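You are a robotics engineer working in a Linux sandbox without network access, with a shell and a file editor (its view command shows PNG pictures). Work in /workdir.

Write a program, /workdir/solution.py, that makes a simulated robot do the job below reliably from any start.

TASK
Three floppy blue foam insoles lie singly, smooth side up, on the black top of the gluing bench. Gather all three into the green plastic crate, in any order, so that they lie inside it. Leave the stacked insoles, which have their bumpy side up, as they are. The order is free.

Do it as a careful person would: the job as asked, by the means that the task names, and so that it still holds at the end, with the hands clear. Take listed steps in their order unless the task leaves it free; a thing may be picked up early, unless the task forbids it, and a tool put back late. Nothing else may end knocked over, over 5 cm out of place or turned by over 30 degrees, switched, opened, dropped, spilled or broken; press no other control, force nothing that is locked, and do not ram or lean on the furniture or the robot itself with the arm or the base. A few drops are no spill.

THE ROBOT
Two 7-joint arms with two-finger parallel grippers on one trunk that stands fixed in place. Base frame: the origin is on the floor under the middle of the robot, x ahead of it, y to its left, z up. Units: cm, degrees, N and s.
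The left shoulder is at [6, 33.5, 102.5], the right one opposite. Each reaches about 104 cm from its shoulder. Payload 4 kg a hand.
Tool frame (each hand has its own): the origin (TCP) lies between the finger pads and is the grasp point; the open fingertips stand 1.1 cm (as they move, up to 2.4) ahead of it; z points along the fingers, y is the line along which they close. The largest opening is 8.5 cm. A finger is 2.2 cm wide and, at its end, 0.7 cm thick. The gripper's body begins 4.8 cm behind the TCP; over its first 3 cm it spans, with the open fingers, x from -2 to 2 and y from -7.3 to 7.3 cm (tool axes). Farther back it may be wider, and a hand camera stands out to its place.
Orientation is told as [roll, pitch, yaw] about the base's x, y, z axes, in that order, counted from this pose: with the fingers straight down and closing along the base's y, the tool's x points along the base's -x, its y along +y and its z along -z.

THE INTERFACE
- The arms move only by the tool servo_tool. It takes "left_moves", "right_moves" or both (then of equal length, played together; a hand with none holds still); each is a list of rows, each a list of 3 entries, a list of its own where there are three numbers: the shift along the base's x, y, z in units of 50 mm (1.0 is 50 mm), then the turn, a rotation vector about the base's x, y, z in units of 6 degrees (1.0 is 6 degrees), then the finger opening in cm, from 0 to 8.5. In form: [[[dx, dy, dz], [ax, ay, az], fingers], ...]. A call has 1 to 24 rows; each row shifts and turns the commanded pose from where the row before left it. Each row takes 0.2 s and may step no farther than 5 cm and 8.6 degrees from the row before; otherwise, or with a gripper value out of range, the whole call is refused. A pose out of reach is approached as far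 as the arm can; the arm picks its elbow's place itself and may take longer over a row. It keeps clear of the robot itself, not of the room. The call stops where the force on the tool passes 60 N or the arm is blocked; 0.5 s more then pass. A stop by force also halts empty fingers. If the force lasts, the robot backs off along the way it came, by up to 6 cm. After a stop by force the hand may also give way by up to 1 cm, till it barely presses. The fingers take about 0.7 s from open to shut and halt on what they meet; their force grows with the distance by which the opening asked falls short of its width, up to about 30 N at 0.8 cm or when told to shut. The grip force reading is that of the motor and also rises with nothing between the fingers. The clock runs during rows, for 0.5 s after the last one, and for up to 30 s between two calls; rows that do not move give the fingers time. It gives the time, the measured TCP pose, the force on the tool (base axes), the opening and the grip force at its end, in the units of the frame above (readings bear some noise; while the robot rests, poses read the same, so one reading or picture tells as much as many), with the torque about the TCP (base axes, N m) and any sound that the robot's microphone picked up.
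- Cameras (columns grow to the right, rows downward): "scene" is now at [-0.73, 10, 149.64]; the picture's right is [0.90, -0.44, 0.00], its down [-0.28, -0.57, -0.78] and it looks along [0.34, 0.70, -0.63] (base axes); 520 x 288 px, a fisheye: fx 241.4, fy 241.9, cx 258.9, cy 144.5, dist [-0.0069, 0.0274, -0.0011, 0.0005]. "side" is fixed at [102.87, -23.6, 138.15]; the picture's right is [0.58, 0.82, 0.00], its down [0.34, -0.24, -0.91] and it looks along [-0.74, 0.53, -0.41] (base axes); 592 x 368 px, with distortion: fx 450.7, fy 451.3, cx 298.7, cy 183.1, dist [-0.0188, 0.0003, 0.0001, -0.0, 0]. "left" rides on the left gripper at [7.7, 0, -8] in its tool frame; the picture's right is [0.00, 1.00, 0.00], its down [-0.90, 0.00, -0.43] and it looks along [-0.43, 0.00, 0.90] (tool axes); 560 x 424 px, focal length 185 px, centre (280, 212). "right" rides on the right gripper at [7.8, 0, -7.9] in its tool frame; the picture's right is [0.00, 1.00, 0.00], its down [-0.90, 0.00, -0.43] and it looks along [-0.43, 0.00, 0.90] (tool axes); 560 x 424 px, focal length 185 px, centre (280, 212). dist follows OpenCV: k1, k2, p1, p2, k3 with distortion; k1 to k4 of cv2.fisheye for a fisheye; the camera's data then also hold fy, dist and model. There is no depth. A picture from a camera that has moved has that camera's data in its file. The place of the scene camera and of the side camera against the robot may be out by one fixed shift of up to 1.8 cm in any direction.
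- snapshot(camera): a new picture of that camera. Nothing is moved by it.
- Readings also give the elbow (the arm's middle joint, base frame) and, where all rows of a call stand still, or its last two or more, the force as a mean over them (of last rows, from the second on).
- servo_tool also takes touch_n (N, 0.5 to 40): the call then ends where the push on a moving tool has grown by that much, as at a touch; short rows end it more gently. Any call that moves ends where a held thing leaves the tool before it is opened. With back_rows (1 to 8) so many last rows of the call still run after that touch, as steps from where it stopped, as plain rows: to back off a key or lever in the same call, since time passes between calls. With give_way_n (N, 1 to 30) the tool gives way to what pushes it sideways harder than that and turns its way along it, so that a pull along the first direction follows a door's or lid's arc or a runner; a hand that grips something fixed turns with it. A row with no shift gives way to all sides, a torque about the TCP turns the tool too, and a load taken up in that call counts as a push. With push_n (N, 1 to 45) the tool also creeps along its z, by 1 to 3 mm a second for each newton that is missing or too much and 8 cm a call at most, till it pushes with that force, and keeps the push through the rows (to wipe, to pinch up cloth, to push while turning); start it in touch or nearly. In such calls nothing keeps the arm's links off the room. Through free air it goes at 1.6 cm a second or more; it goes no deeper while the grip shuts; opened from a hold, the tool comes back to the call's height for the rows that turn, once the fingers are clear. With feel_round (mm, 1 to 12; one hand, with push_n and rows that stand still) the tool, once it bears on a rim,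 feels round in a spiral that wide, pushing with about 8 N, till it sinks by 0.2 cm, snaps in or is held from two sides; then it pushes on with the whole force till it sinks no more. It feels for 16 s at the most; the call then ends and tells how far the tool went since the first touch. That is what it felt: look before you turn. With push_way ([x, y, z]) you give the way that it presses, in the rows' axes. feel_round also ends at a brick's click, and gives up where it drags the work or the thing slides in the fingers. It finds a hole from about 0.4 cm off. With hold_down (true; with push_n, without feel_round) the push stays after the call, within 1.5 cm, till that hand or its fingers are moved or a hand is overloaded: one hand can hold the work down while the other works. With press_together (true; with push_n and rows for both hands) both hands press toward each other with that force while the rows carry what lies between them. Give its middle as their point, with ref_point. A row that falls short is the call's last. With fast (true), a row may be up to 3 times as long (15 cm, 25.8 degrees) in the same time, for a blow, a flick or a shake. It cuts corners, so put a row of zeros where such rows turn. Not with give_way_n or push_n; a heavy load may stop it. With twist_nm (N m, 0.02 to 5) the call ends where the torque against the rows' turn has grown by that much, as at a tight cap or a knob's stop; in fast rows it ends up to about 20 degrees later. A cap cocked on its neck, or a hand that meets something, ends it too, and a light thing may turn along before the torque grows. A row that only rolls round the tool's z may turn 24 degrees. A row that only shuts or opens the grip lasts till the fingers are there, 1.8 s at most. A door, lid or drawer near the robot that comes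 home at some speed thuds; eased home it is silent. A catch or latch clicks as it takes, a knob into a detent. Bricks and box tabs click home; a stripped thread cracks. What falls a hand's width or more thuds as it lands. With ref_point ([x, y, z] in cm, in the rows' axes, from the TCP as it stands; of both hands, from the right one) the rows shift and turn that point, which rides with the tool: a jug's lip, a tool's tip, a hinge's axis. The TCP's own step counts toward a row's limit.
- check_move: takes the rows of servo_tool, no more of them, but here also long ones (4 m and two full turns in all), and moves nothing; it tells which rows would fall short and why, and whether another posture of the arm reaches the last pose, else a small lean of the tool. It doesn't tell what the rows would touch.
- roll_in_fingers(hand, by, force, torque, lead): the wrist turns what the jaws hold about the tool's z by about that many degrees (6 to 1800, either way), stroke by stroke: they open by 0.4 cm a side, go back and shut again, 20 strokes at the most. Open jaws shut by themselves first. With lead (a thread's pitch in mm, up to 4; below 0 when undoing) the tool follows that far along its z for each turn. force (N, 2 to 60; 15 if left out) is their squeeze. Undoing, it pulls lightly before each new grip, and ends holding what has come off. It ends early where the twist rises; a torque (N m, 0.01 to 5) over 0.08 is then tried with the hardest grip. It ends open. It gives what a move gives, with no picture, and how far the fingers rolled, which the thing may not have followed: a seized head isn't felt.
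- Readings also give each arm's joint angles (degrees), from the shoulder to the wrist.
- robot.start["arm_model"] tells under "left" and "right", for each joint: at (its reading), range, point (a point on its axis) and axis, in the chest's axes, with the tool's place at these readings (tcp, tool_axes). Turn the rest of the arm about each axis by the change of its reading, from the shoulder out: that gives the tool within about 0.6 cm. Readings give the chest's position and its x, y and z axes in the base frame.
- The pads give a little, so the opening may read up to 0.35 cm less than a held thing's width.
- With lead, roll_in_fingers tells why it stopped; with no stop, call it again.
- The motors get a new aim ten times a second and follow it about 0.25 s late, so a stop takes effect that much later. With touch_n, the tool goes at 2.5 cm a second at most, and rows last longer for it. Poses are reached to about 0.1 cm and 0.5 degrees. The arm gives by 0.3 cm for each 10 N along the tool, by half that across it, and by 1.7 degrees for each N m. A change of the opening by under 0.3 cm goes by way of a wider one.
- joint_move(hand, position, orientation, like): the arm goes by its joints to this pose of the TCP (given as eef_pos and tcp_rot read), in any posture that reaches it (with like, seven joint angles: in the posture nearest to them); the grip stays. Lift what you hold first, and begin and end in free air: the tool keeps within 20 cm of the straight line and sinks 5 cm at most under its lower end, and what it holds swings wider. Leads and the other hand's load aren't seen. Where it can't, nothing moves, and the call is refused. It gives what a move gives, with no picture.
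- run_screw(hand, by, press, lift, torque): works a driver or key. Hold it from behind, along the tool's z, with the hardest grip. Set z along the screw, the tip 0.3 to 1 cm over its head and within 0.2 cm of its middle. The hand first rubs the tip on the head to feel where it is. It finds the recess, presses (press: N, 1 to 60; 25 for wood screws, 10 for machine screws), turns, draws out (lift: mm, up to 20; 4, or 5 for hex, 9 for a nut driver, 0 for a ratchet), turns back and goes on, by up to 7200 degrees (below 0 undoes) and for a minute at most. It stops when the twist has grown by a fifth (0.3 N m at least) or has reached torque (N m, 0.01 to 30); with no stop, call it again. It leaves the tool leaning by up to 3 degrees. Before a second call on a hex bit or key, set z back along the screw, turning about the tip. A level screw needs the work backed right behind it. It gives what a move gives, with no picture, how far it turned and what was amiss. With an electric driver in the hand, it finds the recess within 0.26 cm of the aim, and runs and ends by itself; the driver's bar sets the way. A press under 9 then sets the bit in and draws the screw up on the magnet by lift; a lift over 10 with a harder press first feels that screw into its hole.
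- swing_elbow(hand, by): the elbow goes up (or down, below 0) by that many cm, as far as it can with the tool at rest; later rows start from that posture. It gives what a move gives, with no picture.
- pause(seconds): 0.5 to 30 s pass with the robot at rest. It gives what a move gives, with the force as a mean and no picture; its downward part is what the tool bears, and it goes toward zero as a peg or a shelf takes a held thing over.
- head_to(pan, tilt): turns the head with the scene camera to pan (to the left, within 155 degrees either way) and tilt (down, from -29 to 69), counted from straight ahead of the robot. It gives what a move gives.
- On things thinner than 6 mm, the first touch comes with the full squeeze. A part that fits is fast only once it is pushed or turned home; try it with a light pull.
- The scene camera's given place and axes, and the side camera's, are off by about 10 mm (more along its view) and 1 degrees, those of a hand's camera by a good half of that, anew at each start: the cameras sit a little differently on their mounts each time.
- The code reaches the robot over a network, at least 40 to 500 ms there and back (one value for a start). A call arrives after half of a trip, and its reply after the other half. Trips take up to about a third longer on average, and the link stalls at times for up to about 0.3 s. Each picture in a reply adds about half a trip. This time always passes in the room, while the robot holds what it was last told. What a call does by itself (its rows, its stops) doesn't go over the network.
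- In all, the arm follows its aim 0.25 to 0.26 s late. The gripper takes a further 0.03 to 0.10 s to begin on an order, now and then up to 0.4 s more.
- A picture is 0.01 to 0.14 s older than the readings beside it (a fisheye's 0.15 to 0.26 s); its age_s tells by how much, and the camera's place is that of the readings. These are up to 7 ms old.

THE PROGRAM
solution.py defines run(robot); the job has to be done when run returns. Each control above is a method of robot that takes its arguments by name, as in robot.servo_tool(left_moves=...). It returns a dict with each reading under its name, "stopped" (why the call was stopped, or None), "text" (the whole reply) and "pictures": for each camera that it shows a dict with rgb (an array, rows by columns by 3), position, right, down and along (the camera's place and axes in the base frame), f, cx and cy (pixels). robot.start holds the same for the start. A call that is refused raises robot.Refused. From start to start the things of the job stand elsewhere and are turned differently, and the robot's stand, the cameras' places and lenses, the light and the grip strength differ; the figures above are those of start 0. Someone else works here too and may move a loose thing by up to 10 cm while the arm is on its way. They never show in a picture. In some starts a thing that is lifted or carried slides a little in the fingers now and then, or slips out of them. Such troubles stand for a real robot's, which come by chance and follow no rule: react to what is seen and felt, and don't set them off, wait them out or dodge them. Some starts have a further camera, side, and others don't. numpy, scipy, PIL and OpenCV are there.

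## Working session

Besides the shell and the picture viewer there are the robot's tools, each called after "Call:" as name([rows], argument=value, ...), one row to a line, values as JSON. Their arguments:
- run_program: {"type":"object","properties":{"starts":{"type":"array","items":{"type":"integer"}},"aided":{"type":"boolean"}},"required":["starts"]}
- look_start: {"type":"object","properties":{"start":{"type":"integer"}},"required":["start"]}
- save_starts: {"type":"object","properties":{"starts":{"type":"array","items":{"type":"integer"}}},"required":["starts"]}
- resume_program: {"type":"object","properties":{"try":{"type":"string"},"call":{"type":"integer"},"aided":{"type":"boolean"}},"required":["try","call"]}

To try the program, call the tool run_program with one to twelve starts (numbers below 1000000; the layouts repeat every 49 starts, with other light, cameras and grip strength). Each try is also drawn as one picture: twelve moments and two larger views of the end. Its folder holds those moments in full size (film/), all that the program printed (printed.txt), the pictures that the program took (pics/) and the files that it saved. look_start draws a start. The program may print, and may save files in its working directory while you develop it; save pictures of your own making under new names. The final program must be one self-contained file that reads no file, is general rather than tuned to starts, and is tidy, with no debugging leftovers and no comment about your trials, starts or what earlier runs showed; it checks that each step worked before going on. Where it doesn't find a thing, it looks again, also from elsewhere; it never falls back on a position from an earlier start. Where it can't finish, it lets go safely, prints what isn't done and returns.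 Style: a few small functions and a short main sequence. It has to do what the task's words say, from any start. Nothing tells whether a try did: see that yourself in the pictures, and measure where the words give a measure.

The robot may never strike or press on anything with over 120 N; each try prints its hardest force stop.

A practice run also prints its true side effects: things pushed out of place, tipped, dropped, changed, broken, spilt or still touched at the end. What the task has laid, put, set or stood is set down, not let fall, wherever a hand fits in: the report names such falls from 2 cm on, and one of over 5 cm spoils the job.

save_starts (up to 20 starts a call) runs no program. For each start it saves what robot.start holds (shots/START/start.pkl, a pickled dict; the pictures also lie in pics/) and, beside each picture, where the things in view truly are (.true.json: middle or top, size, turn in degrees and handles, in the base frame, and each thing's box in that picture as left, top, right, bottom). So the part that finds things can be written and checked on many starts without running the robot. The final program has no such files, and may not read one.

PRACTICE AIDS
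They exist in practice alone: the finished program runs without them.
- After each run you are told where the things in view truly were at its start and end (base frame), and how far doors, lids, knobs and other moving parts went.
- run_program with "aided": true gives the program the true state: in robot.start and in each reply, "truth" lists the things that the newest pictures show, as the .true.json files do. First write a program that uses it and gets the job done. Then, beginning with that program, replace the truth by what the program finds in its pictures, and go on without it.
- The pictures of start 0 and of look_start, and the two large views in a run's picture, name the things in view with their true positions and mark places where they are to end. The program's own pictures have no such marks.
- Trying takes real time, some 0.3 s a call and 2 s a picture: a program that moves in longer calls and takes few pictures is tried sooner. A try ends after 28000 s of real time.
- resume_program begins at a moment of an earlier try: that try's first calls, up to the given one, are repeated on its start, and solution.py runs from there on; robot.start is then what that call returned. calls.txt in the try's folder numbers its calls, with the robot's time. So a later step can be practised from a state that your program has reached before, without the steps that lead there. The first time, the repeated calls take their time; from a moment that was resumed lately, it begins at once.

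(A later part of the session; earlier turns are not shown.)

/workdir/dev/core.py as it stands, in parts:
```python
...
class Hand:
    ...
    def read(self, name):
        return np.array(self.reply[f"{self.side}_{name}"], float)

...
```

```bash
cd /workdir && cp dev/core.py solution.py && python3 -m py_compile solution.py && wc -l solution.py && sed -n 1,430p solution.py
```

```text
843 solution.py
"""Gather the three loose insoles from the gluing bench into the green crate.

One hand does the job, guided by its own camera. It pinches each insole across the waist, gently
enough to keep it flat, and sets it down on the crate's floor. An insole that leaves no room for
the jaws is first slid free with the fingertips; one that slips out is sought and fetched again.

Lengths are in cm and angles in degrees. A pose is (x, y, heading) in the base frame.
"""
from collections import namedtuple

import cv2
import numpy as np
from scipy.interpolate import splev, splprep
from scipy.optimize import least_squares
from scipy.spatial import cKDTree
from scipy.spatial.transform import Rotation

COUNT = 3
MAX_STEPS = 30

# An insole seen from its smooth side: origin where the jaws pinch, first axis toward the toe.
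INSOLE = [(-11.1, 0.0), (-10.1, -2.0), (-8.2, -3.1), (-5.9, -3.4), (-3.7, -3.3), (-1.4, -3.25),
          (0.8, -3.4), (3.0, -3.9), (5.1, -4.8), (7.2, -5.6), (9.4, -5.9), (11.6, -5.9),
          (13.8, -5.4), (15.7, -4.1), (16.2, -2.0), (15.4, 0.0), (13.7, 1.5), (11.8, 2.7),
          (9.6, 3.4), (7.4, 3.6), (5.2, 3.7), (2.9, 3.5), (0.7, 3.4), (-1.6, 3.3), (-3.9, 3.3),
          (-6.1, 3.4), (-8.3, 3.2), (-10.3, 2.1), (-11.1, 0.0)]
LENGTH, THICKNESS, CENTRE, MIDLENGTH = 27.3, 0.9, (3.3, -0.65), 2.55
CRATE_HALF, CRATE_HEIGHT, CRATE_FLOOR, CRATE_CORNER = np.array([27.0, 19.0]), 20.0, 1.2, 1.5
SLOT_PITCH, SLOT_LIMIT = 11.0, 14.0

# The open hand seen from above, its camera toward the negative first axis.
HAND = [(4.8, 0), (2.3, 7.5), (-2.3, 7.5), (-9.5, 4.5), (-9.5, -4.5), (-2.3, -7.5), (2.3, -7.5)]
FINGERTIPS = [(a, b) for a in (-1.1, 1.1) for b in (-5.0, -4.2, 4.2, 5.0)]
CAMERA_OFFSET = 7.7
OPEN, PINCH, RELEASE = 8.5, 5.3, 7.8
TIP_OPEN, TIP_PINCH, TIP_SHUT = 1.1, 2.05, 2.4      # fingertips ahead of the TCP
CARRY, LOOK = CRATE_HEIGHT + 6.0, CRATE_HEIGHT + 16.0  # TCP heights over the bench
PEEL = 11.0                                            # a clinging insole stands on edge by here
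MAX_TWIST, LEAN = 150.0, 20.0
STROKE_N, TOUCH_N, GUARD_N = 2.5, 4.0, 6.0

# side is -1 for the mirrored outline; support is the share of the outline seen against black.
Insole = namedtuple("Insole", "pose side support", defaults=(1, 0.0))
# A hand pose in the crate; entry is where the hand passes the rim, pitch the slots' spacing.
Slot = namedtuple("Slot", "xy yaw entry pitch")


class Setback(Exception):
    """A step did not work as planned."""


# ---------------------------------------------------------------- geometry

def wrap(angle):
    return (angle + 180.0) % 360.0 - 180.0


def unit(angle):
    return np.stack([np.cos(np.radians(angle)), np.sin(np.radians(angle))], -1)


def bearing(vector):
    return np.degrees(np.arctan2(vector[1], vector[0]))


def apart(a, b):
    return np.linalg.norm(a[:2] - b[:2])


def to_base(points, pose):
    return np.asarray(points, float) @ unit([pose[2], pose[2] + 90]) + pose[:2]


def to_local(points, pose):
    return (np.asarray(points, float) - pose[:2]) @ unit([pose[2], pose[2] + 90]).T


def grid(half, step):
    """A square raster of points round the origin, as rows by columns by 2."""
    ticks = np.arange(-half, half + step / 2, step)
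    return np.stack(np.meshgrid(ticks, ticks, indexing="ij"), -1)


SPLINE = splprep(np.transpose(INSOLE), s=0, per=True)[0]
OUTLINE = np.transpose(splev(np.arange(160) / 160, SPLINE))
NORMALS = np.transpose(splev(np.arange(160) / 160, SPLINE, der=1))[:, ::-1] * [1, -1]
NORMALS /= np.linalg.norm(NORMALS, axis=1, keepdims=True)
OUTLINE_TREE = cKDTree(OUTLINE)
HAND_OUTLINE = np.linspace(HAND, np.roll(HAND, 1, 0), 10).reshape(-1, 2)
ORIGIN = Insole(np.zeros(3))


def on_insole(points, insole):
    """Points of an insole's own frame, in the base frame."""
    return to_base(np.asarray(points) * [1, insole.side], insole.pose)


def off_insole(points, insole):
    """How far the points lie outside an insole's outline (below 0 inside)."""
    local = to_local(points, insole.pose) * [1, insole.side]
    gap, nearest = OUTLINE_TREE.query(local)
    along_normal = np.sum((local - OUTLINE[nearest]) * NORMALS[nearest], -1)
    return np.where(gap < 1.0, along_normal, gap * np.sign(along_normal))


def off_crate(points, crate):
    """How far the points lie outside the crate's footprint (below 0 inside)."""
    over = np.abs(to_local(points, crate)) - CRATE_HALF
    return np.linalg.norm(np.maximum(over, 0), axis=-1) + np.minimum(over.max(-1), 0)


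def away_from_crate(point, crate):
    """The direction in which a point gains distance from the crate fastest."""
    angles = np.arange(0.0, 360.0, 3.0)
    return angles[np.argmax(off_crate(point + unit(angles), crate))]


def face(margin):
    """Points that cover an insole's face, keeping a margin from its outline."""
    points = grid(16, 1.0)
    return points[off_insole(points, ORIGIN) < -margin]


def stencil(heading, side):
    """Weights of an insole's face and of a ring round it, for a search by correlation."""
    off = off_insole(grid(18, 0.5), Insole(np.array([0, 0, heading]), side))
    return [(part / part.sum()).astype(np.float32) for part in (off < -0.2, (off > 0.4) & (off < 1.4))]


FACE, AREA = face(0.6), len(face(0.0))
STENCILS = {(heading, side): stencil(heading, side) for heading in range(0, 360, 6) for side in (1, -1)}


def overlap(insole, other):
    return np.mean(off_insole(on_insole(FACE, insole), other) < 0)


# ---------------------------------------------------------------- seeing

class View:
    """A hand camera's picture with its colour masks and its corrected camera pose."""

    def __init__(self, picture, mount):
        self.picture = picture
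        self.focal, self.centre = picture["f"], np.array([picture["cx"], picture["cy"]])
        self.aim(mount)
        self.rgb = cv2.GaussianBlur(np.ascontiguousarray(picture["rgb"], np.uint8), (3, 3), 0.6)
        hue, sat, val = cv2.split(cv2.cvtColor(self.rgb, cv2.COLOR_RGB2HSV))
        red, green, blue = cv2.split(self.rgb.astype(np.int16))
        washed_out = (np.minimum(green, blue) >= 200) & (np.minimum(green, blue) >= red - 4)
        bluish = (hue >= 84) & (hue <= 118) & (sat >= 28) & (val >= 70) | washed_out
        self.blue = bluish & (val > 0.62 * cv2.dilate(val * bluish, np.ones((7, 7))))
        self.dark = ~self.blue & (val < 0.6 * cv2.dilate(val * bluish, np.ones((31, 31))))
        self.green = (hue >= 40) & (hue <= 69) & (sat >= 65) & (green - np.minimum(red, blue) >= 16)
        rows, cols = np.indices(val.shape)
        outward = np.maximum(np.abs(cols - self.centre[0]) / self.focal - 0.7, 0)
        self.hand = (rows - self.centre[1]) / self.focal > 0.05 + 0.45 * outward
        self.hand &= ~self.blue & ~self.green & (val < 110)

    def aim(self, mount):
        """Apply a correction (shift, rotation vector) of the camera on its mount."""
        axes = np.stack([self.picture[name] for name in ("right", "down", "along")], 1)
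        self.origin = self.picture["position"] + axes @ mount[:3]
        self.axes = axes @ Rotation.from_rotvec(mount[3:], degrees=True).as_matrix()

    def on_plane(self, pixels, z):
        """Where the pixels' rays meet the level plane z (far away for rays that miss it)."""
        rays = np.c_[(pixels - self.centre) / self.focal, np.ones(len(pixels))] @ self.axes.T
        return self.origin[:2] + rays[:, :2] * (z - self.origin[2]) / np.minimum(rays[:, 2:], -0.01)

    def sample(self, image, points, z, outside=False):
        """The image's values at the points with the height z."""
        rays = (np.stack(np.broadcast_arrays(points[..., 0], points[..., 1], z), -1) - self.origin) @ self.axes
        flat = rays[..., :2] / np.maximum(rays[..., 2:], 1e-3)
        pixels = np.rint(flat * self.focal + self.centre).astype(int)
        inside = np.clip(pixels, 0, np.array(image.shape[1::-1]) - 1)
        return np.where((inside == pixels).all(-1), image[inside[..., 1], inside[..., 0]], outside)

    def border(self, mask, cover):
        """Pixels on the borders of a mask, except where the hand or a cover cuts it off."""
        found = cv2.findContours(mask.astype(np.uint8), cv2.RETR_LIST, cv2.CHAIN_APPROX_NONE)[0]
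        pixels = np.vstack([np.zeros((0, 1, 2), int), *found])[:, 0]
        cut = cv2.dilate((cover | self.hand).astype(np.uint8), np.ones((7, 7)),
                         borderType=cv2.BORDER_CONSTANT, borderValue=1)
        return pixels[cut[pixels[:, 1], pixels[:, 0]] == 0]


def fit_insole(view, z, guess):
    """Fit the outline to the blue borders near a guess; None if no insole lies there."""
    edge = view.on_plane(view.border(view.blue, view.green), z)
    edge, insole = edge[np.linalg.norm(edge - guess.pose[:2], axis=1) < 20], guess
    for reach in (1.5, 0.6):
        near = edge[np.abs(off_insole(edge, insole)) < reach]
        if len(near) < 30:
            return None
        fit = least_squares(lambda pose: off_insole(near, Insole(pose, guess.side)), insole.pose,
                            loss="cauchy", f_scale=reach / 4, x_scale=[1, 1, 5], max_nfev=30)
        insole = Insole(fit.x, guess.side)
    blue = view.sample(view.blue, on_insole(FACE, insole), z)
    seen = view.sample(~view.hand & ~view.green, on_insole(FACE, insole), z)
    if blue.mean() < 0.4 or blue.sum() < 0.9 * seen.sum():
        return None
    on_edge = cKDTree(near).query(on_insole(OUTLINE, insole))[0] < 0.55
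    on_black = view.sample(view.dark, on_insole(OUTLINE + NORMALS, insole), z)
    return insole._replace(support=np.mean(on_edge & on_black))


def is_smooth(view, z, insole):
    """Whether the face lacks the fine contrast of the bumpy side."""
    red = view.rgb[..., 0] + np.float32(1)
    contrast = np.abs(cv2.GaussianBlur(red, (0, 0), 1) / cv2.GaussianBlur(red, (0, 0), 2.5) - 1)
    return np.median(view.sample(contrast, on_insole(face(1.6), insole), z, 0.0)) < 0.012


def find_insoles(view, z):
    """The insoles that lie singly on black at the level z, the most clearly outlined first."""
    points = grid(60, 0.5) + view.origin[:2]
    blue = view.sample(view.blue, points, z)
    bare = view.sample(~view.blue & ~view.hand & ~view.green, points, z)
    black = view.sample(view.dark & ~view.hand, points, z)
    inner, outer = np.float32(blue - 2.0 * bare), np.float32(black - 1.0 * blue)
    best, shapes = np.zeros(blue.shape), np.zeros(blue.shape + (2,))
    for shape, (body, ring) in STENCILS.items():
        score = cv2.filter2D(inner, -1, body) + cv2.filter2D(outer, -1, ring)
        shapes[score > best] = shape
        best = np.maximum(best, score)
    likely = best > 0.7
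    points, shapes, best, found = points[likely], shapes[likely], best[likely], []
    while best.any() and len(found) < 2 * COUNT:
        at = best.argmax()
        guess = Insole(np.append(points[at], shapes[at, 0]), shapes[at, 1])
        best[off_insole(points, guess) < 0] = 0
        insole = fit_insole(view, z, guess)
        if insole and insole.support > 0.4 and all(overlap(insole, other) < 0.6 for other in found):
            found.append(insole)
    return sorted(found, key=lambda insole: -insole.support)


def find_smooth_insoles(view, z):
    return [insole for insole in find_insoles(view, z) if is_smooth(view, z, insole)][:COUNT]


def find_level(view):
    """The level at which the picture's insoles have their true size, and those insoles."""
    trials = [(z, find_smooth_insoles(view, z)) for z in range(62, 87, 4)]
    z, insoles = max(trials, key=lambda trial: sum(insole.support for insole in trial[1]))
    if insoles:
        z = calibrate([(view, insoles)], z)[1]
    return z, find_smooth_insoles(view, z)


def calibrate(sightings, z):
    """The camera's mounting error and the insoles' level that fit best, and whether all agree."""
    poses, groups = [], []
    for view, insoles in sightings:
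        pixels = view.border(view.blue, view.green)
        for insole in insoles:
            index = next((i for i, pose in enumerate(poses) if apart(pose, insole.pose) < 4
                          and abs(wrap(pose[2] - insole.pose[2])) < 10), len(poses))
            if index == len(poses):
                poses.append(insole.pose)
            near = np.abs(off_insole(view.on_plane(pixels, z), insole)) < 0.7
            groups.append((view, pixels[near][::2], index, insole.side))

    def misfit(x):
        mount, level, blur, places = x[:6], x[6], x[7], x[8:].reshape(-1, 3)
        parts = [0.3 * mount]
        for view, pixels, index, side in groups:
            view.aim(mount)
            parts.append(off_insole(view.on_plane(pixels, level), Insole(places[index], side)) + blur)
        return np.concatenate(parts)

    fit = least_squares(misfit, np.concatenate([np.zeros(6), [z, 0.1], *poses]), loss="soft_l1",
                        f_scale=0.15, max_nfev=40)
    agreed = len(groups) >= len(poses) + 2 and np.median(np.abs(fit.fun)) < 0.12
    return fit.x[:6], fit.x[6], agreed


def crate_patch(view, bench):
    """The mask of the largest green patch within the arm's range, with its cut-off parts."""
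    green = cv2.morphologyEx(view.green.astype(np.uint8), cv2.MORPH_CLOSE, np.ones((3, 3)))
    green = cv2.morphologyEx(green, cv2.MORPH_OPEN, np.ones((3, 3)))
    _, labels, stats, middles = cv2.connectedComponentsWithStats(green)
    middles = view.on_plane(np.nan_to_num(middles), bench + CRATE_HEIGHT / 2)
    areas = stats[:, cv2.CC_STAT_AREA] * (np.linalg.norm(middles - view.origin[:2], axis=1) < 110)
    areas[0] = 0
    if areas.max() < 1500:
        return None, None
    middle = middles[areas.argmax()]
    belongs = (areas > 0.05 * areas.max()) & (np.linalg.norm(middles - middle, axis=1) < 70)
    return belongs[labels], middle


def off_silhouette(points, crate, view, bench):
    """How far points of the rim's plane lie outside the crate as the camera sees it."""
    arcs = unit(np.add.outer([0, 90, 180, 270], [0, 45, 90]))
    rim = np.sign(arcs[:, 1:2]) * (CRATE_HALF - CRATE_CORNER) + CRATE_CORNER * arcs
    rim = to_base(rim.reshape(-1, 2), crate)
    foot = rim + (view.origin[:2] - rim) * CRATE_HEIGHT / (view.origin[2] - bench)
    corners = np.vstack([rim, foot])
    hull = corners[cv2.convexHull(np.float32(corners), returnPoints=False)[:, 0]]
    normals = (np.roll(hull, -1, 0) - hull)[:, ::-1] * [1, -1]
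    normals /= np.linalg.norm(normals, axis=1, keepdims=True) + 1e-9
    return np.max(points @ normals.T - np.sum(hull * normals, 1), 1)


def find_crate(views, bench, known):
    """The crate's pose from its silhouettes; None if the views leave it in doubt."""
    edges, hulls, middle = [], [], None
    for view in views:
        patch, spot = crate_patch(view, bench)
        if patch is not None:
            hull = cv2.convexHull(cv2.findNonZero(patch.astype(np.uint8)))
            edge = view.border(patch, view.blue)[::2]
            outer = np.array([cv2.pointPolygonTest(hull, p.tolist(), True) < 2.5 for p in edge], bool)
            edges.append((view, view.on_plane(edge[outer], bench + CRATE_HEIGHT)))
            hulls.append((view, view.on_plane(hull[:, 0], bench + CRATE_HEIGHT)))
            middle = spot
    count = sum(len(points) for _, points in edges)
    if count < 60:
        return None

    def misfit(crate):
        gaps = [off_silhouette(points, crate, view, bench) for view, points in edges]
        spill = [off_silhouette(points, crate, view, bench).clip(0) for view, points in hulls]
        return np.concatenate(gaps + spill)

    fits = [least_squares(misfit, [*middle, heading], loss="soft_l1", f_scale=0.3, x_scale=[1, 1, 2],
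                          max_nfev=40) for heading in range(0, 180, 20)]
    best = min(fits, key=lambda fit: fit.cost)
    good = np.abs(best.fun[:count]) < 0.8
    slopes = best.jac[:count][good, :2]
    pinned = np.linalg.eigvalsh(slopes.T @ slopes)[0] > 12
    rivals = [fit for fit in fits if apart(fit.x, best.x) > 2.5 and fit.cost < 1.5 * best.cost + 3]
    if good.mean() > 0.85 and pinned and not rivals:
        return np.append(best.x[:2], known[2] + wrap(2 * (best.x[2] - known[2])) / 2)
    return known if count > 100 and np.mean(np.abs(misfit(known)) < 0.8) > 0.9 else None


def find_leaning(view, crate, bench):
    """Where an insole leans on a wall of the crate, and its way down; None if none is seen to."""
    corners = to_base([(1, 1), (1, -1), (-1, -1), (-1, 1)] * CRATE_HALF, crate)
    rim = np.linspace(corners, np.roll(corners, 1, 0), 40).reshape(-1, 2)
    index, heading, extent = np.mgrid[:len(rim), :360:8, 8:26:2].reshape(3, -1, 1)
    top, way, eye = rim[index], unit(heading), view.origin[:2]
    share = np.linspace(0.1, 0.85, 10)
    spine = top + (extent * share)[..., None] * way
    z = bench + np.minimum(np.sqrt(LENGTH ** 2 - extent ** 2), CRATE_HEIGHT) * (1 - share)
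    side = np.sign(off_crate(eye, crate))
    faces_camera = side * off_crate(0.9 * top + 0.1 * eye, crate) > 0.6
    stands_off = np.all(side * off_crate(spine, crate) > 5 * share, 1, keepdims=True)
    possible = faces_camera & stands_off & view.sample(view.blue, spine[:, :1], z[:, :1])
    score = sum(weight * np.mean(possible & view.sample(view.blue, spine + offset * unit(heading + 90), z), 1)
                for offset, weight in ((-6, -0.2), (-2.5, 0.3), (0, 0.4), (2.5, 0.3), (6, -0.2)))
    if score.max() < 0.85:
        return None
    best = score > score.max() - 0.01
    return top[best, 0].mean(0), unit(bearing(way[best, 0].mean(0)))


# ---------------------------------------------------------------- moving

class Hand:
    """One arm with its fingers pointing down, moved to absolute places."""

    def __init__(self, robot, side):
        self.robot, self.side, self.reply = robot, side, robot.start
        model = robot.start["arm_model"][side]
        shoulder, elbow, wrist = np.array(model["point"])[[1, 3, 5]]
        self.shoulder = shoulder + robot.start["chest position"]
        self.span = np.linalg.norm(elbow - shoulder) + np.linalg.norm(wrist - elbow) - 1.2
        self.length = np.linalg.norm(wrist - model["tcp"])
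        self.sense = np.sign(model["axis"][0][2])
        self.outward = np.sign(self.shoulder[1])
        self.mount, self.opening = np.zeros(6), OPEN

    def read(self, name):
        return np.array(self.reply[f"{self.side}_{name}"], float)

    @property
    def place(self):
        return self.read("eef_pos")

    @property
    def yaw(self):
        return self.read("tcp_rot")[2]

    def holds(self):
        return self.opening == PINCH and self.read("grip_force") > 4.0

    def look(self):
        return View(self.robot.snapshot(camera=self.side)["pictures"][self.side], self.mount)

    def facing(self, xy):
        """The yaw that leaves the wrist joint in the middle of its range at this place."""
        return bearing(self.shoulder[:2] - xy)

    def twist(self, xy, yaw):
        return wrap(yaw - self.facing(xy))

    def nearest_yaw(self, xy, yaw):
        """The yaw, or the nearest one that the wrist joint's range allows at this place."""
        return self.facing(xy) + np.clip(self.twist(xy, yaw), -MAX_TWIST, MAX_TWIST)

    def radius(self, z):
        return np.sqrt(self.span ** 2 - (z + self.length - self.shoulder[2]) ** 2)

    def reaches(self, xy, z):
        return apart(xy, self.shoulder) <= self.radius(z)

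    def within_reach(self, xy, z):
        """The place nearest to xy that the hand reaches comfortably at the height z."""
        distance = np.clip(apart(xy, self.shoulder), 24.0, self.radius(z))
        return self.shoulder[:2] - distance * unit(self.facing(xy))

    def travel(self, xy, z, yaw):
        """Go through free air by the joints, into the plain posture with the elbow up."""
        turn, twist = wrap(self.facing(xy) + 180), self.twist(xy, yaw)
        like = [self.sense * turn, 10, 0, 90, 0, 80, self.sense * twist]
        self.reply = self.robot.joint_move(hand=self.side, position=[*map(float, xy), float(z)],
                                           orientation=[0.0, 0.0, float(wrap(yaw))],
                                           like=list(map(float, like)))
        self.confirm(np.append(xy, z), yaw)

    def steer(self, xy, z, yaw=None, lean=0.0, opening=None, step=4.0, rows=1, **feel):
        """Head for a pose in a straight line; tells why the call stopped early, if it did."""
        start, tilt, grip = self.place, self.read("tcp_rot"), self.opening
        yaw = tilt[2] if yaw is None else yaw
        self.opening = grip if opening is None else opening
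        turn = (self.twist(xy, yaw) - self.twist(start[:2], tilt[2])
```

```bash
cd /workdir && sed -n 430,850p dev/core.py
```

```text
        turn = (self.twist(xy, yaw) - self.twist(start[:2], tilt[2])
                + wrap(self.facing(xy) - self.facing(start[:2])))
        shift, change = np.append(xy, z) - start, np.array([-tilt[0], -lean - tilt[1], turn])
        count = int(np.ceil(max(rows, np.linalg.norm(shift) / step, np.linalg.norm(change) / 7.5)))
        parts = np.linspace(0, 1, count + 1)
        way = Rotation.from_euler("xyz", tilt + np.outer(parts, change), degrees=True)
        turns = (way[1:] * way[:-1].inv()).as_rotvec(degrees=True)
        moves = [[(shift / count / 5).tolist(), (axis / 6).tolist(), float(width)]
                 for axis, width in zip(turns, np.linspace(grip, self.opening, count + 1)[1:])]
        for first in range(0, count, 24):
            self.reply = self.robot.servo_tool(**{f"{self.side}_moves": moves[first:first + 24]}, **feel)
            if self.reply["stopped"]:
                break
        return self.reply["stopped"]

    def move(self, xy, z, yaw=None, **how):
        """Go to a pose in a straight line and check that the hand got there."""
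        stopped = self.steer(xy, z, yaw, **how)
        if stopped:
            raise Setback(stopped)
        self.confirm(np.append(xy, z), yaw)

    def confirm(self, place, yaw):
        if np.linalg.norm(self.place - place) > 1.2 or yaw is not None and abs(wrap(self.yaw - yaw)) > 4:
            raise Setback("the hand fell short of its aim")

    def feel_down(self, xy, z, yaw=None, lean=0.0):
        """Sink gently till the fingertips touch, to z at the lowest; gives the TCP's height."""
        if not self.steer(xy, z, yaw, lean, step=0.4, touch_n=TOUCH_N):
            raise Setback("the fingers found nothing to touch")
        return self.place[2]


# ---------------------------------------------------------------- the job

FLOOR = grid(25, 1.0)[:, 8:-8]  # the crate's floor, in the crate's own frame


class Job:
    """What is known of the bench, the crate and the insoles, and the steps of the work."""

    def __init__(self, robot):
        self.hands = [Hand(robot, side) for side in ("left", "right")]
        self.first_views = [View(robot.start["pictures"][hand.side], hand.mount) for hand in self.hands
                            if hand.side in robot.start["pictures"]]
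        self.hand = None
        self.level = None       # the insoles' upper face, as the camera sees it
        self.felt = np.inf      # the bench top, as the fingers feel it
        self.home = None        # the middle of where the insoles were found
        self.crate = None
        self.surveyed = False
        self.filled = np.zeros(FLOOR.shape[:2], bool)  # where insoles cover the crate's floor
        self.grasped = 0
        self.delivered = 0
        self.held = None        # the held insole's side, and its heading less the hand's yaw
        self.missed = None      # where the last grasp came up empty

    @property
    def bench(self):
        return self.level - THICKNESS

    @property
    def lost_one(self):
        return self.grasped > self.delivered

    @property
    def count(self):
        """How many insoles lie in the crate: those set down, or more if its floor shows more."""
        return max(self.delivered, int(self.filled.sum() / AREA + 0.75))

    # ------------------------------------------------------------ looking

    def wide_views(self):
        """The pictures at hand, then pictures from a sweep of each arm."""
        yield from self.first_views
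        for angle in (0, 45, 90):
            for hand in self.hands:
                spot = hand.shoulder[:2] + 40 * unit(hand.outward * angle)
                hand.travel(spot, max(hand.place[2], hand.shoulder[2] + 10), hand.facing(spot))
                yield hand.look()

    def get_bearings(self):
        """Find the insoles and the crate roughly, choose the hand and park the other."""
        views, insoles, crates = [], [], []
        for view in self.wide_views():
            views.append(view)
            if not insoles:
                self.level, insoles = find_level(view)
            crates = [spot for _, spot in (crate_patch(v, self.bench) for v in views) if spot is not None]
            if insoles and crates:
                break
        else:
            raise Setback("the insoles or the crate are not in sight")
        self.home = np.mean([on_insole(CENTRE, insole) for insole in insoles], 0)
        self.crate = np.append(crates[0], 0.0)
        worker, idle = sorted(self.hands, key=lambda hand: max(apart(hand.shoulder, self.home),
                                                               apart(hand.shoulder, self.crate)))
        spot = idle.shoulder[:2] + 33 * unit(idle.outward * 35)
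        idle.travel(spot, self.bench + LOOK + 6, idle.facing(spot) + idle.twist(idle.place[:2], idle.yaw) / 2)
        self.hand = worker

    def look_over(self, spot, height=LOOK, twist=0.0):
        """Bring the camera over a spot, as near as the arm allows, and take a picture."""
        hand, z = self.hand, self.bench + height
        yaw = hand.facing(spot) + twist
        xy = hand.within_reach(spot + CAMERA_OFFSET * unit(yaw), z)
        if abs(hand.read("joint angles")[2]) > 50 and not hand.holds():
            hand.move(hand.within_reach(hand.place[:2], self.bench + LOOK), self.bench + LOOK)
            hand.travel(xy, max(z, self.bench + LOOK), yaw)
        hand.move(xy, z, yaw)
        return hand.look()

    def survey(self):
        """See the insoles from several sides, which also calibrates the hand's camera."""
        if self.hand is None:
            self.get_bearings()
        self.hand.mount, sightings = np.zeros(6), []
        sense = np.sign(self.hand.twist(self.hand.place[:2], self.hand.yaw))
        for sideways, height, twist in ((0, LOOK + 4, 120), (7, CARRY + 2, 40), (-7, LOOK, -50)):
            spot = self.home + sideways * unit(self.hand.facing(self.home) + 90)
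            view = self.look_over(spot, height, sense * twist)
            insoles = find_smooth_insoles(view, self.level)
            sightings.append((view, insoles))
            if len(insoles) == COUNT:
                self.home = np.mean([on_insole(CENTRE, insole) for insole in insoles], 0)
        if not any(insoles for _, insoles in sightings):
            self.level = find_level(view)[0]
            raise Setback("the insoles are not in sight")
        mount, self.level, agreed = calibrate(sightings, self.level)
        if not agreed:
            raise Setback("the views of the insoles do not agree")
        self.hand.mount = mount
        self.look_over(self.crate[:2])
        self.surveyed = True

    def locate_crate(self):
        """Measure the crate from where the hand is, and from above it if that is not enough."""
        views = []
        for twist in (None, 0, 60, -60):
            views.append(self.hand.look() if twist is None else self.look_over(self.crate[:2], LOOK, twist))
            crate = find_crate(views, self.bench, self.crate)
            if crate is not None:
                self.crate = crate
                return views[-1]
            spot = crate_patch(views[-1], self.bench)[1]
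            if spot is not None and off_crate(spot, self.crate) > 0:
                self.crate = np.append(spot, self.crate[2])
        raise Setback("the crate is not clearly in sight")

    def note_contents(self, view):
        """Mark the parts of the crate's floor that a view from above shows covered."""
        if off_crate(view.origin[:2], self.crate) < -2:
            points, z = to_base(FLOOR, self.crate), self.level + CRATE_FLOOR
            filled = np.where(view.sample(~view.hand, points, z), view.sample(view.blue, points, z), self.filled)
            self.filled = cv2.morphologyEx(np.uint8(filled), cv2.MORPH_OPEN, np.ones((3, 3))) > 0

    def search(self):
        """Views of where the insoles lay, of the crate and, if some are missing, from all round."""
        around = to_base([(1.4, 0), (0, 1.6), (-1.4, 0), (0, -1.6)] * CRATE_HALF, self.crate)
        for twist in (0, 70):
            yield from (self.look_over(spot, LOOK, twist) for spot in (self.home, self.crate[:2]))
            for spot in sorted(around, key=lambda spot: apart(spot, self.home)):
                if self.count >= COUNT:
                    return
                yield self.look_over(spot, LOOK, twist)

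    def find_loose(self, view):
        """The insoles that lie singly on the bench; one that has fallen may show either side."""
        return [insole for insole in find_insoles(view, self.level)
                if off_crate(insole.pose[:2], self.crate) > 0
                and (is_smooth(view, self.level, insole) or self.lost_one and insole.support > 0.6)]

    # ------------------------------------------------------------ picking up

    def plan_grasp(self, insole, others):
        """The room that the hand has to spare at an insole's waist, and its yaw there."""
        xy, options = insole.pose[:2], []
        for yaw in (insole.pose[2], insole.pose[2] + 180):
            if abs(self.hand.twist(xy, yaw)) < MAX_TWIST:
                pose = np.append(xy, yaw)
                rooms = [off_crate(to_base(HAND_OUTLINE, pose), self.crate).min() - 1.3]
                rooms += [off_insole(to_base(FINGERTIPS, pose), other).min() - 0.4 for other in others]
                options.append((min(rooms), yaw))
        return max(options, key=lambda option: min(option[0], 0))

    def fetch(self):
        """Deal with the next insole that does not lie in the crate; False if none is found."""
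        self.note_contents(self.locate_crate())
        for view in self.search() if self.delivered < COUNT else []:
            self.note_contents(view)
            loose = self.find_loose(view)
            if loose:
                self.take_one(loose)
                return True
            leaning = self.lost_one and find_leaning(view, self.crate, self.bench)
            if leaning:
                self.lay_flat(*leaning)
                return True
        return False

    def take_one(self, loose):
        """Pick up the insole that is easiest to grasp, or make room for that."""
        plans = [(insole, [other for other in loose if other is not insole]) for insole in loose]
        insole, others = max(plans, key=lambda plan: (min(self.plan_grasp(*plan)[0], 0),
                                                      -off_crate(plan[0].pose[:2], self.crate)))
        room, yaw = self.plan_grasp(insole, others)
        missed_before = self.missed is not None and apart(self.missed, insole.pose) < 5
        self.missed = None
        if room < 0 or missed_before:
            self.slide(insole, others)
        else:
            self.pick(insole, yaw)

    def recheck(self, insole):
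        """The insole's pose in a new picture; a setback if it no longer lies where it did."""
        seen = fit_insole(self.hand.look(), self.level, insole)
        if seen is None or apart(seen.pose, insole.pose) > 1.5 or abs(seen.pose[2] - insole.pose[2]) > 6:
            raise Setback("the insole is not where it was")
        return seen

    def pick(self, insole, yaw):
        """Come down round the waist, feel the bench, pinch the foam and lift it."""
        hand, turned = self.hand, yaw - insole.pose[2]
        hand.move(hand.within_reach(insole.pose[:2], self.bench + CARRY), self.bench + CARRY, yaw, opening=OPEN)
        for height in (13.0, 5.5):
            insole = self.recheck(insole)
            hand.move(insole.pose[:2], self.bench + height, insole.pose[2] + turned, touch_n=GUARD_N)
        insole = self.recheck(insole)
        xy, yaw = insole.pose[:2], insole.pose[2] + turned
        hand.move(xy, self.bench + 4.0, yaw, touch_n=GUARD_N)
        ground = hand.feel_down(xy, self.bench - 1.5, yaw) - TIP_OPEN
        hand.move(xy, ground + TIP_PINCH, yaw, opening=PINCH, rows=4)
        self.held, self.missed = (insole.side, -turned), xy
        self.grasped += 1
        if hand.holds():
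            xy = xy + unit(away_from_crate(xy, self.crate)) * np.clip(
                3.0 - off_crate(on_insole(OUTLINE, insole), self.crate).min(), 0, 3)
            hand.move(xy, ground + 6.0, step=1.5)
        view = hand.look()
        between = to_base(grid(1.5, 0.5), np.append(hand.place[:2], yaw))
        if not hand.holds() or view.sample(view.blue, between, hand.place[2] - 1.2).mean() < 0.5:
            hand.move(hand.place[:2], hand.place[2], opening=OPEN, rows=2)
            raise Setback("the grasp came up empty")
        self.felt, self.missed = min(self.felt, ground), None
        self.rise()

    def plan_slide(self, insole, others):
        """The shortest shift, toward the free bench, after which the insole can be grasped."""
        def cost(shift):
            moved = Insole(insole.pose + np.append(shift, 0), insole.side)
            lack = max(1.5 - self.plan_grasp(moved, others)[0], 0)
            crowding = sum(overlap(moved, other) for other in others)
            squeezed = max(-off_crate(on_insole(OUTLINE[::4], moved), self.crate).min(), 0)
            return (10 * (lack + squeezed) + 50 * crowding + np.linalg.norm(shift)
                    + 0.7 * apart(on_insole(CENTRE, moved), self.home))

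        return min((length * unit(angle) for length in range(3, 16, 2) for angle in range(0, 360, 15)), key=cost)

    def hover(self, spot, yaw, lean=0.0):
        """See that an insole is at the spot, and shut the fingers high above it."""
        hand, z = self.hand, self.bench + CARRY
        above = hand.within_reach(spot - 5 * unit(yaw), z)
        hand.move(above, z, yaw, opening=OPEN)
        view = hand.look()
        if view.sample(view.blue, spot + grid(1.0, 0.5), self.level).mean() < 0.6:
            raise Setback("the insole is not where it was")
        hand.move(above, z, yaw, lean=lean, opening=0.0)

    def slide(self, insole, others):
        """Press on the insole with shut fingers, leaning away from the crate, and draw it free."""
        hand, shift, centre = self.hand, self.plan_slide(insole, others), on_insole(CENTRE, insole)
        yaw = hand.nearest_yaw(centre, away_from_crate(centre, self.crate) + 180)
        xy = centre - TIP_SHUT * np.sin(np.radians(LEAN)) * unit(yaw)
        self.hover(centre, yaw, LEAN)
        hand.move(xy, self.level + 6.0, yaw, lean=LEAN, touch_n=GUARD_N)
        z = hand.feel_down(xy, self.level, yaw, LEAN)
        hand.move(xy + shift, z, yaw, lean=LEAN, step=0.6, push_n=TOUCH_N, push_way=[0, 0, -1])
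        hand.move(xy + shift, z + 3.0, yaw, lean=LEAN)
        self.rise()

    def lay_flat(self, top, way):
        """Stroke a leaning insole off the wall without pressing on the crate, which could tip."""
        self.filled[:] = False
        side, yaw = np.sign(off_crate(top + 5 * way, self.crate)), self.hand.nearest_yaw(top, bearing(-way))
        stroke = [xy for xy in top + np.outer(np.arange(7, 24), way)
                  if np.min(side * off_crate(to_base(HAND_OUTLINE, [*xy, yaw]), self.crate)) > 1.5][:11]
        if not stroke:
            raise Setback("the hand has no room at the leaning insole")
        z = self.felt + THICKNESS + TIP_SHUT + (CRATE_FLOOR + 1.5 * THICKNESS) * (side < 0)
        self.hover(stroke[0], yaw)
        for xy in (stroke[0], stroke[-1]):
            self.hand.steer(xy, z, yaw, touch_n=STROKE_N)
        self.rise()

    # ------------------------------------------------------------ setting down

    def slots(self, yaw):
        """Hand poses for three insoles side by side across the crate, as far as the arm reaches."""
        across = -MIDLENGTH * unit(yaw + self.held[1])
        places = [(u, to_base([u, 0], self.crate) + across) for u in np.arange(-SLOT_LIMIT, SLOT_LIMIT + 0.1, 0.5)]
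        low = [u for u, xy in places if self.hand.reaches(xy, self.bench + 7)]
        high = [xy for u, xy in places if self.hand.reaches(xy, self.bench + CARRY)]
        if not high:
            return []
        pitch = min(SLOT_PITCH, (low[-1] - low[0]) / 2)
        middle = np.clip(0, low[0] + pitch, low[-1] - pitch)
        spots = [to_base([middle + step * pitch, 0], self.crate) + across for step in (0, 1, -1)]
        return [Slot(xy, yaw, min(high, key=lambda entry: apart(entry, xy)), pitch) for xy in spots
                if abs(self.hand.twist(xy, yaw)) < MAX_TWIST]

    def lying_at(self, xy, yaw):
        """The held insole, were the hand at this pose."""
        return Insole(np.append(xy, yaw + self.held[1]), self.held[0])

    def taken(self, slot):
        """The share of the held insole that would lie on others in this slot."""
        covered = to_base(FLOOR[self.filled], self.crate)
        return np.sum(off_insole(covered, self.lying_at(slot.xy, slot.yaw)) < 0) / AREA

    def choose_slot(self):
        """The freest slot, the inner ones and those that need little twist first."""
        options = self.slots(self.crate[2] + 90) + self.slots(self.crate[2] - 90)
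        if not options:
            raise Setback("the crate is out of reach")
        return min(options, key=lambda slot: (
            -round(slot.pitch), round(10 * self.taken(slot)), round(apart(slot.xy, self.crate) / 6),
            abs(self.hand.twist(slot.xy, slot.yaw)) // 90, apart(slot.xy, self.home)))

    def deliver(self):
        """Carry the held insole over the crate, set it on the floor and see that it lies there."""
        hand, slot, crate = self.hand, self.choose_slot(), self.crate
        above = hand.within_reach(slot.xy, self.bench + LOOK)
        hand.move(above, self.bench + LOOK, slot.yaw)
        self.locate_crate()
        if apart(crate, self.crate) > 1.0 or abs(crate[2] - self.crate[2]) > 3:
            raise Setback("the crate is not where it was")
        hand.move(slot.entry, self.bench + CARRY, slot.yaw)
        ground = self.felt + CRATE_FLOOR + THICKNESS * (self.taken(slot) > 0.05)
        hand.move(slot.xy, ground + 5.5, slot.yaw, touch_n=GUARD_N)
        lying = self.set_down(ground)
        hand.move(slot.entry, self.bench + CARRY, slot.yaw, opening=OPEN)
        hand.move(above, self.bench + LOOK)
        view = hand.look()
        if view.sample(view.blue, on_insole(FACE, lying), ground + THICKNESS).mean() < 0.6:
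            raise Setback("the insole is not seen where it was set down")
        if find_leaning(view, self.crate, self.bench):
            raise Setback("an insole leans on the crate's wall")
        self.delivered += 1

    def set_down(self, ground):
        """Lower the held insole till it all but rests, let go and rise clear; gives its place."""
        hand, xy = self.hand, self.hand.place[:2]
        hand.steer(xy, ground + TIP_PINCH + 0.4, step=0.4, touch_n=TOUCH_N)
        if not hand.holds():
            raise Setback("the insole left the fingers")
        lying = self.lying_at(xy, hand.yaw)
        hand.move(xy, hand.place[2], opening=RELEASE, rows=4)
        hand.move(xy, ground + PEEL, step=0.8)
        if fit_insole(hand.look(), ground + THICKNESS, lying) is None:
            for sideways in (2.5, -2.5):  # foam may cling to a pad: rub it off against the ground
                hand.steer(xy + sideways * unit(hand.yaw + 90), ground + 3.0, touch_n=TOUCH_N)
                hand.move(xy, ground + PEEL, step=0.8)
        return lying

    def rise(self):
        """Bring the hand upright and above the crate's rim; empty fingers open there."""
        hand, z = self.hand, self.bench + CARRY
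        lean, opening = -hand.read("tcp_rot")[1], PINCH if hand.holds() else OPEN
        if hand.place[2] < z - 1:
            hand.move(hand.within_reach(hand.place[:2], z), z, lean=lean)
        if abs(lean) > 2 or opening != hand.opening:
            hand.move(hand.place[:2], hand.place[2], opening=opening)

    def step(self):
        """Do what is due next; False once nothing more can be done."""
        if not self.surveyed:
            self.survey()
            return True
        self.rise()
        if self.hand.holds():
            self.deliver()
            return True
        return self.fetch()

    def withdraw(self):
        """Put back anything still held and leave the hand high over the bench."""
        if self.hand is None:
            return
        self.rise()
        if self.hand.holds():
            self.hand.move(self.home, self.bench + CARRY)
            self.hand.move(self.home, self.bench + 7.0, touch_n=GUARD_N)
            self.set_down(self.felt)
            self.rise()
        self.hand.move(self.hand.within_reach(self.home, self.bench + LOOK), self.bench + LOOK,
                       self.hand.facing(self.home))


def run(robot):
    job = Job(robot)
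    for _ in range(MAX_STEPS):
        try:
            if not job.step():
                break
        except (Setback, robot.Refused) as setback:
            print("Setback:", setback)
    try:
        job.withdraw()
    except (Setback, robot.Refused) as setback:
        print("Could not withdraw the hand:", setback)
    if job.count >= COUNT:
        print("Done: all three insoles lie in the crate.")
    else:
        print(f"Not done: only {job.count} of the {COUNT} insoles are seen to lie in the crate.")
```

```bash
cd /workdir && python3 - <<'E'
p='dev/core.py'
s=open(p).read()
old='''    """Where an insole leans on a wall of the crate, and its way down; None if none is seen to."""
'''
new='''    """Where an insole leans on a wall of the crate, and its way down; None if none is seen to.

    Straight strips are tried from every point of the rim, in every direction and at every slope.
    """
'''
assert old in s
s=s.replace(old,new)
old='''    score = sum(weight * np.mean(possible'''
new='''    # An insole is blue along the strip's middle and not blue beside it.
    score = sum(weight * np.mean(possible'''
assert old in s
s=s.replace(old,new)
open(p,'w').write(s)
E
cp dev/core.py solution.py && python3 -m py_compile solution.py && md5sum solution.py dev/core.py
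```

```text
52e90fa5a34946334daedb3c3e7e018e  solution.py
52e90fa5a34946334daedb3c3e7e018e  dev/core.py
```

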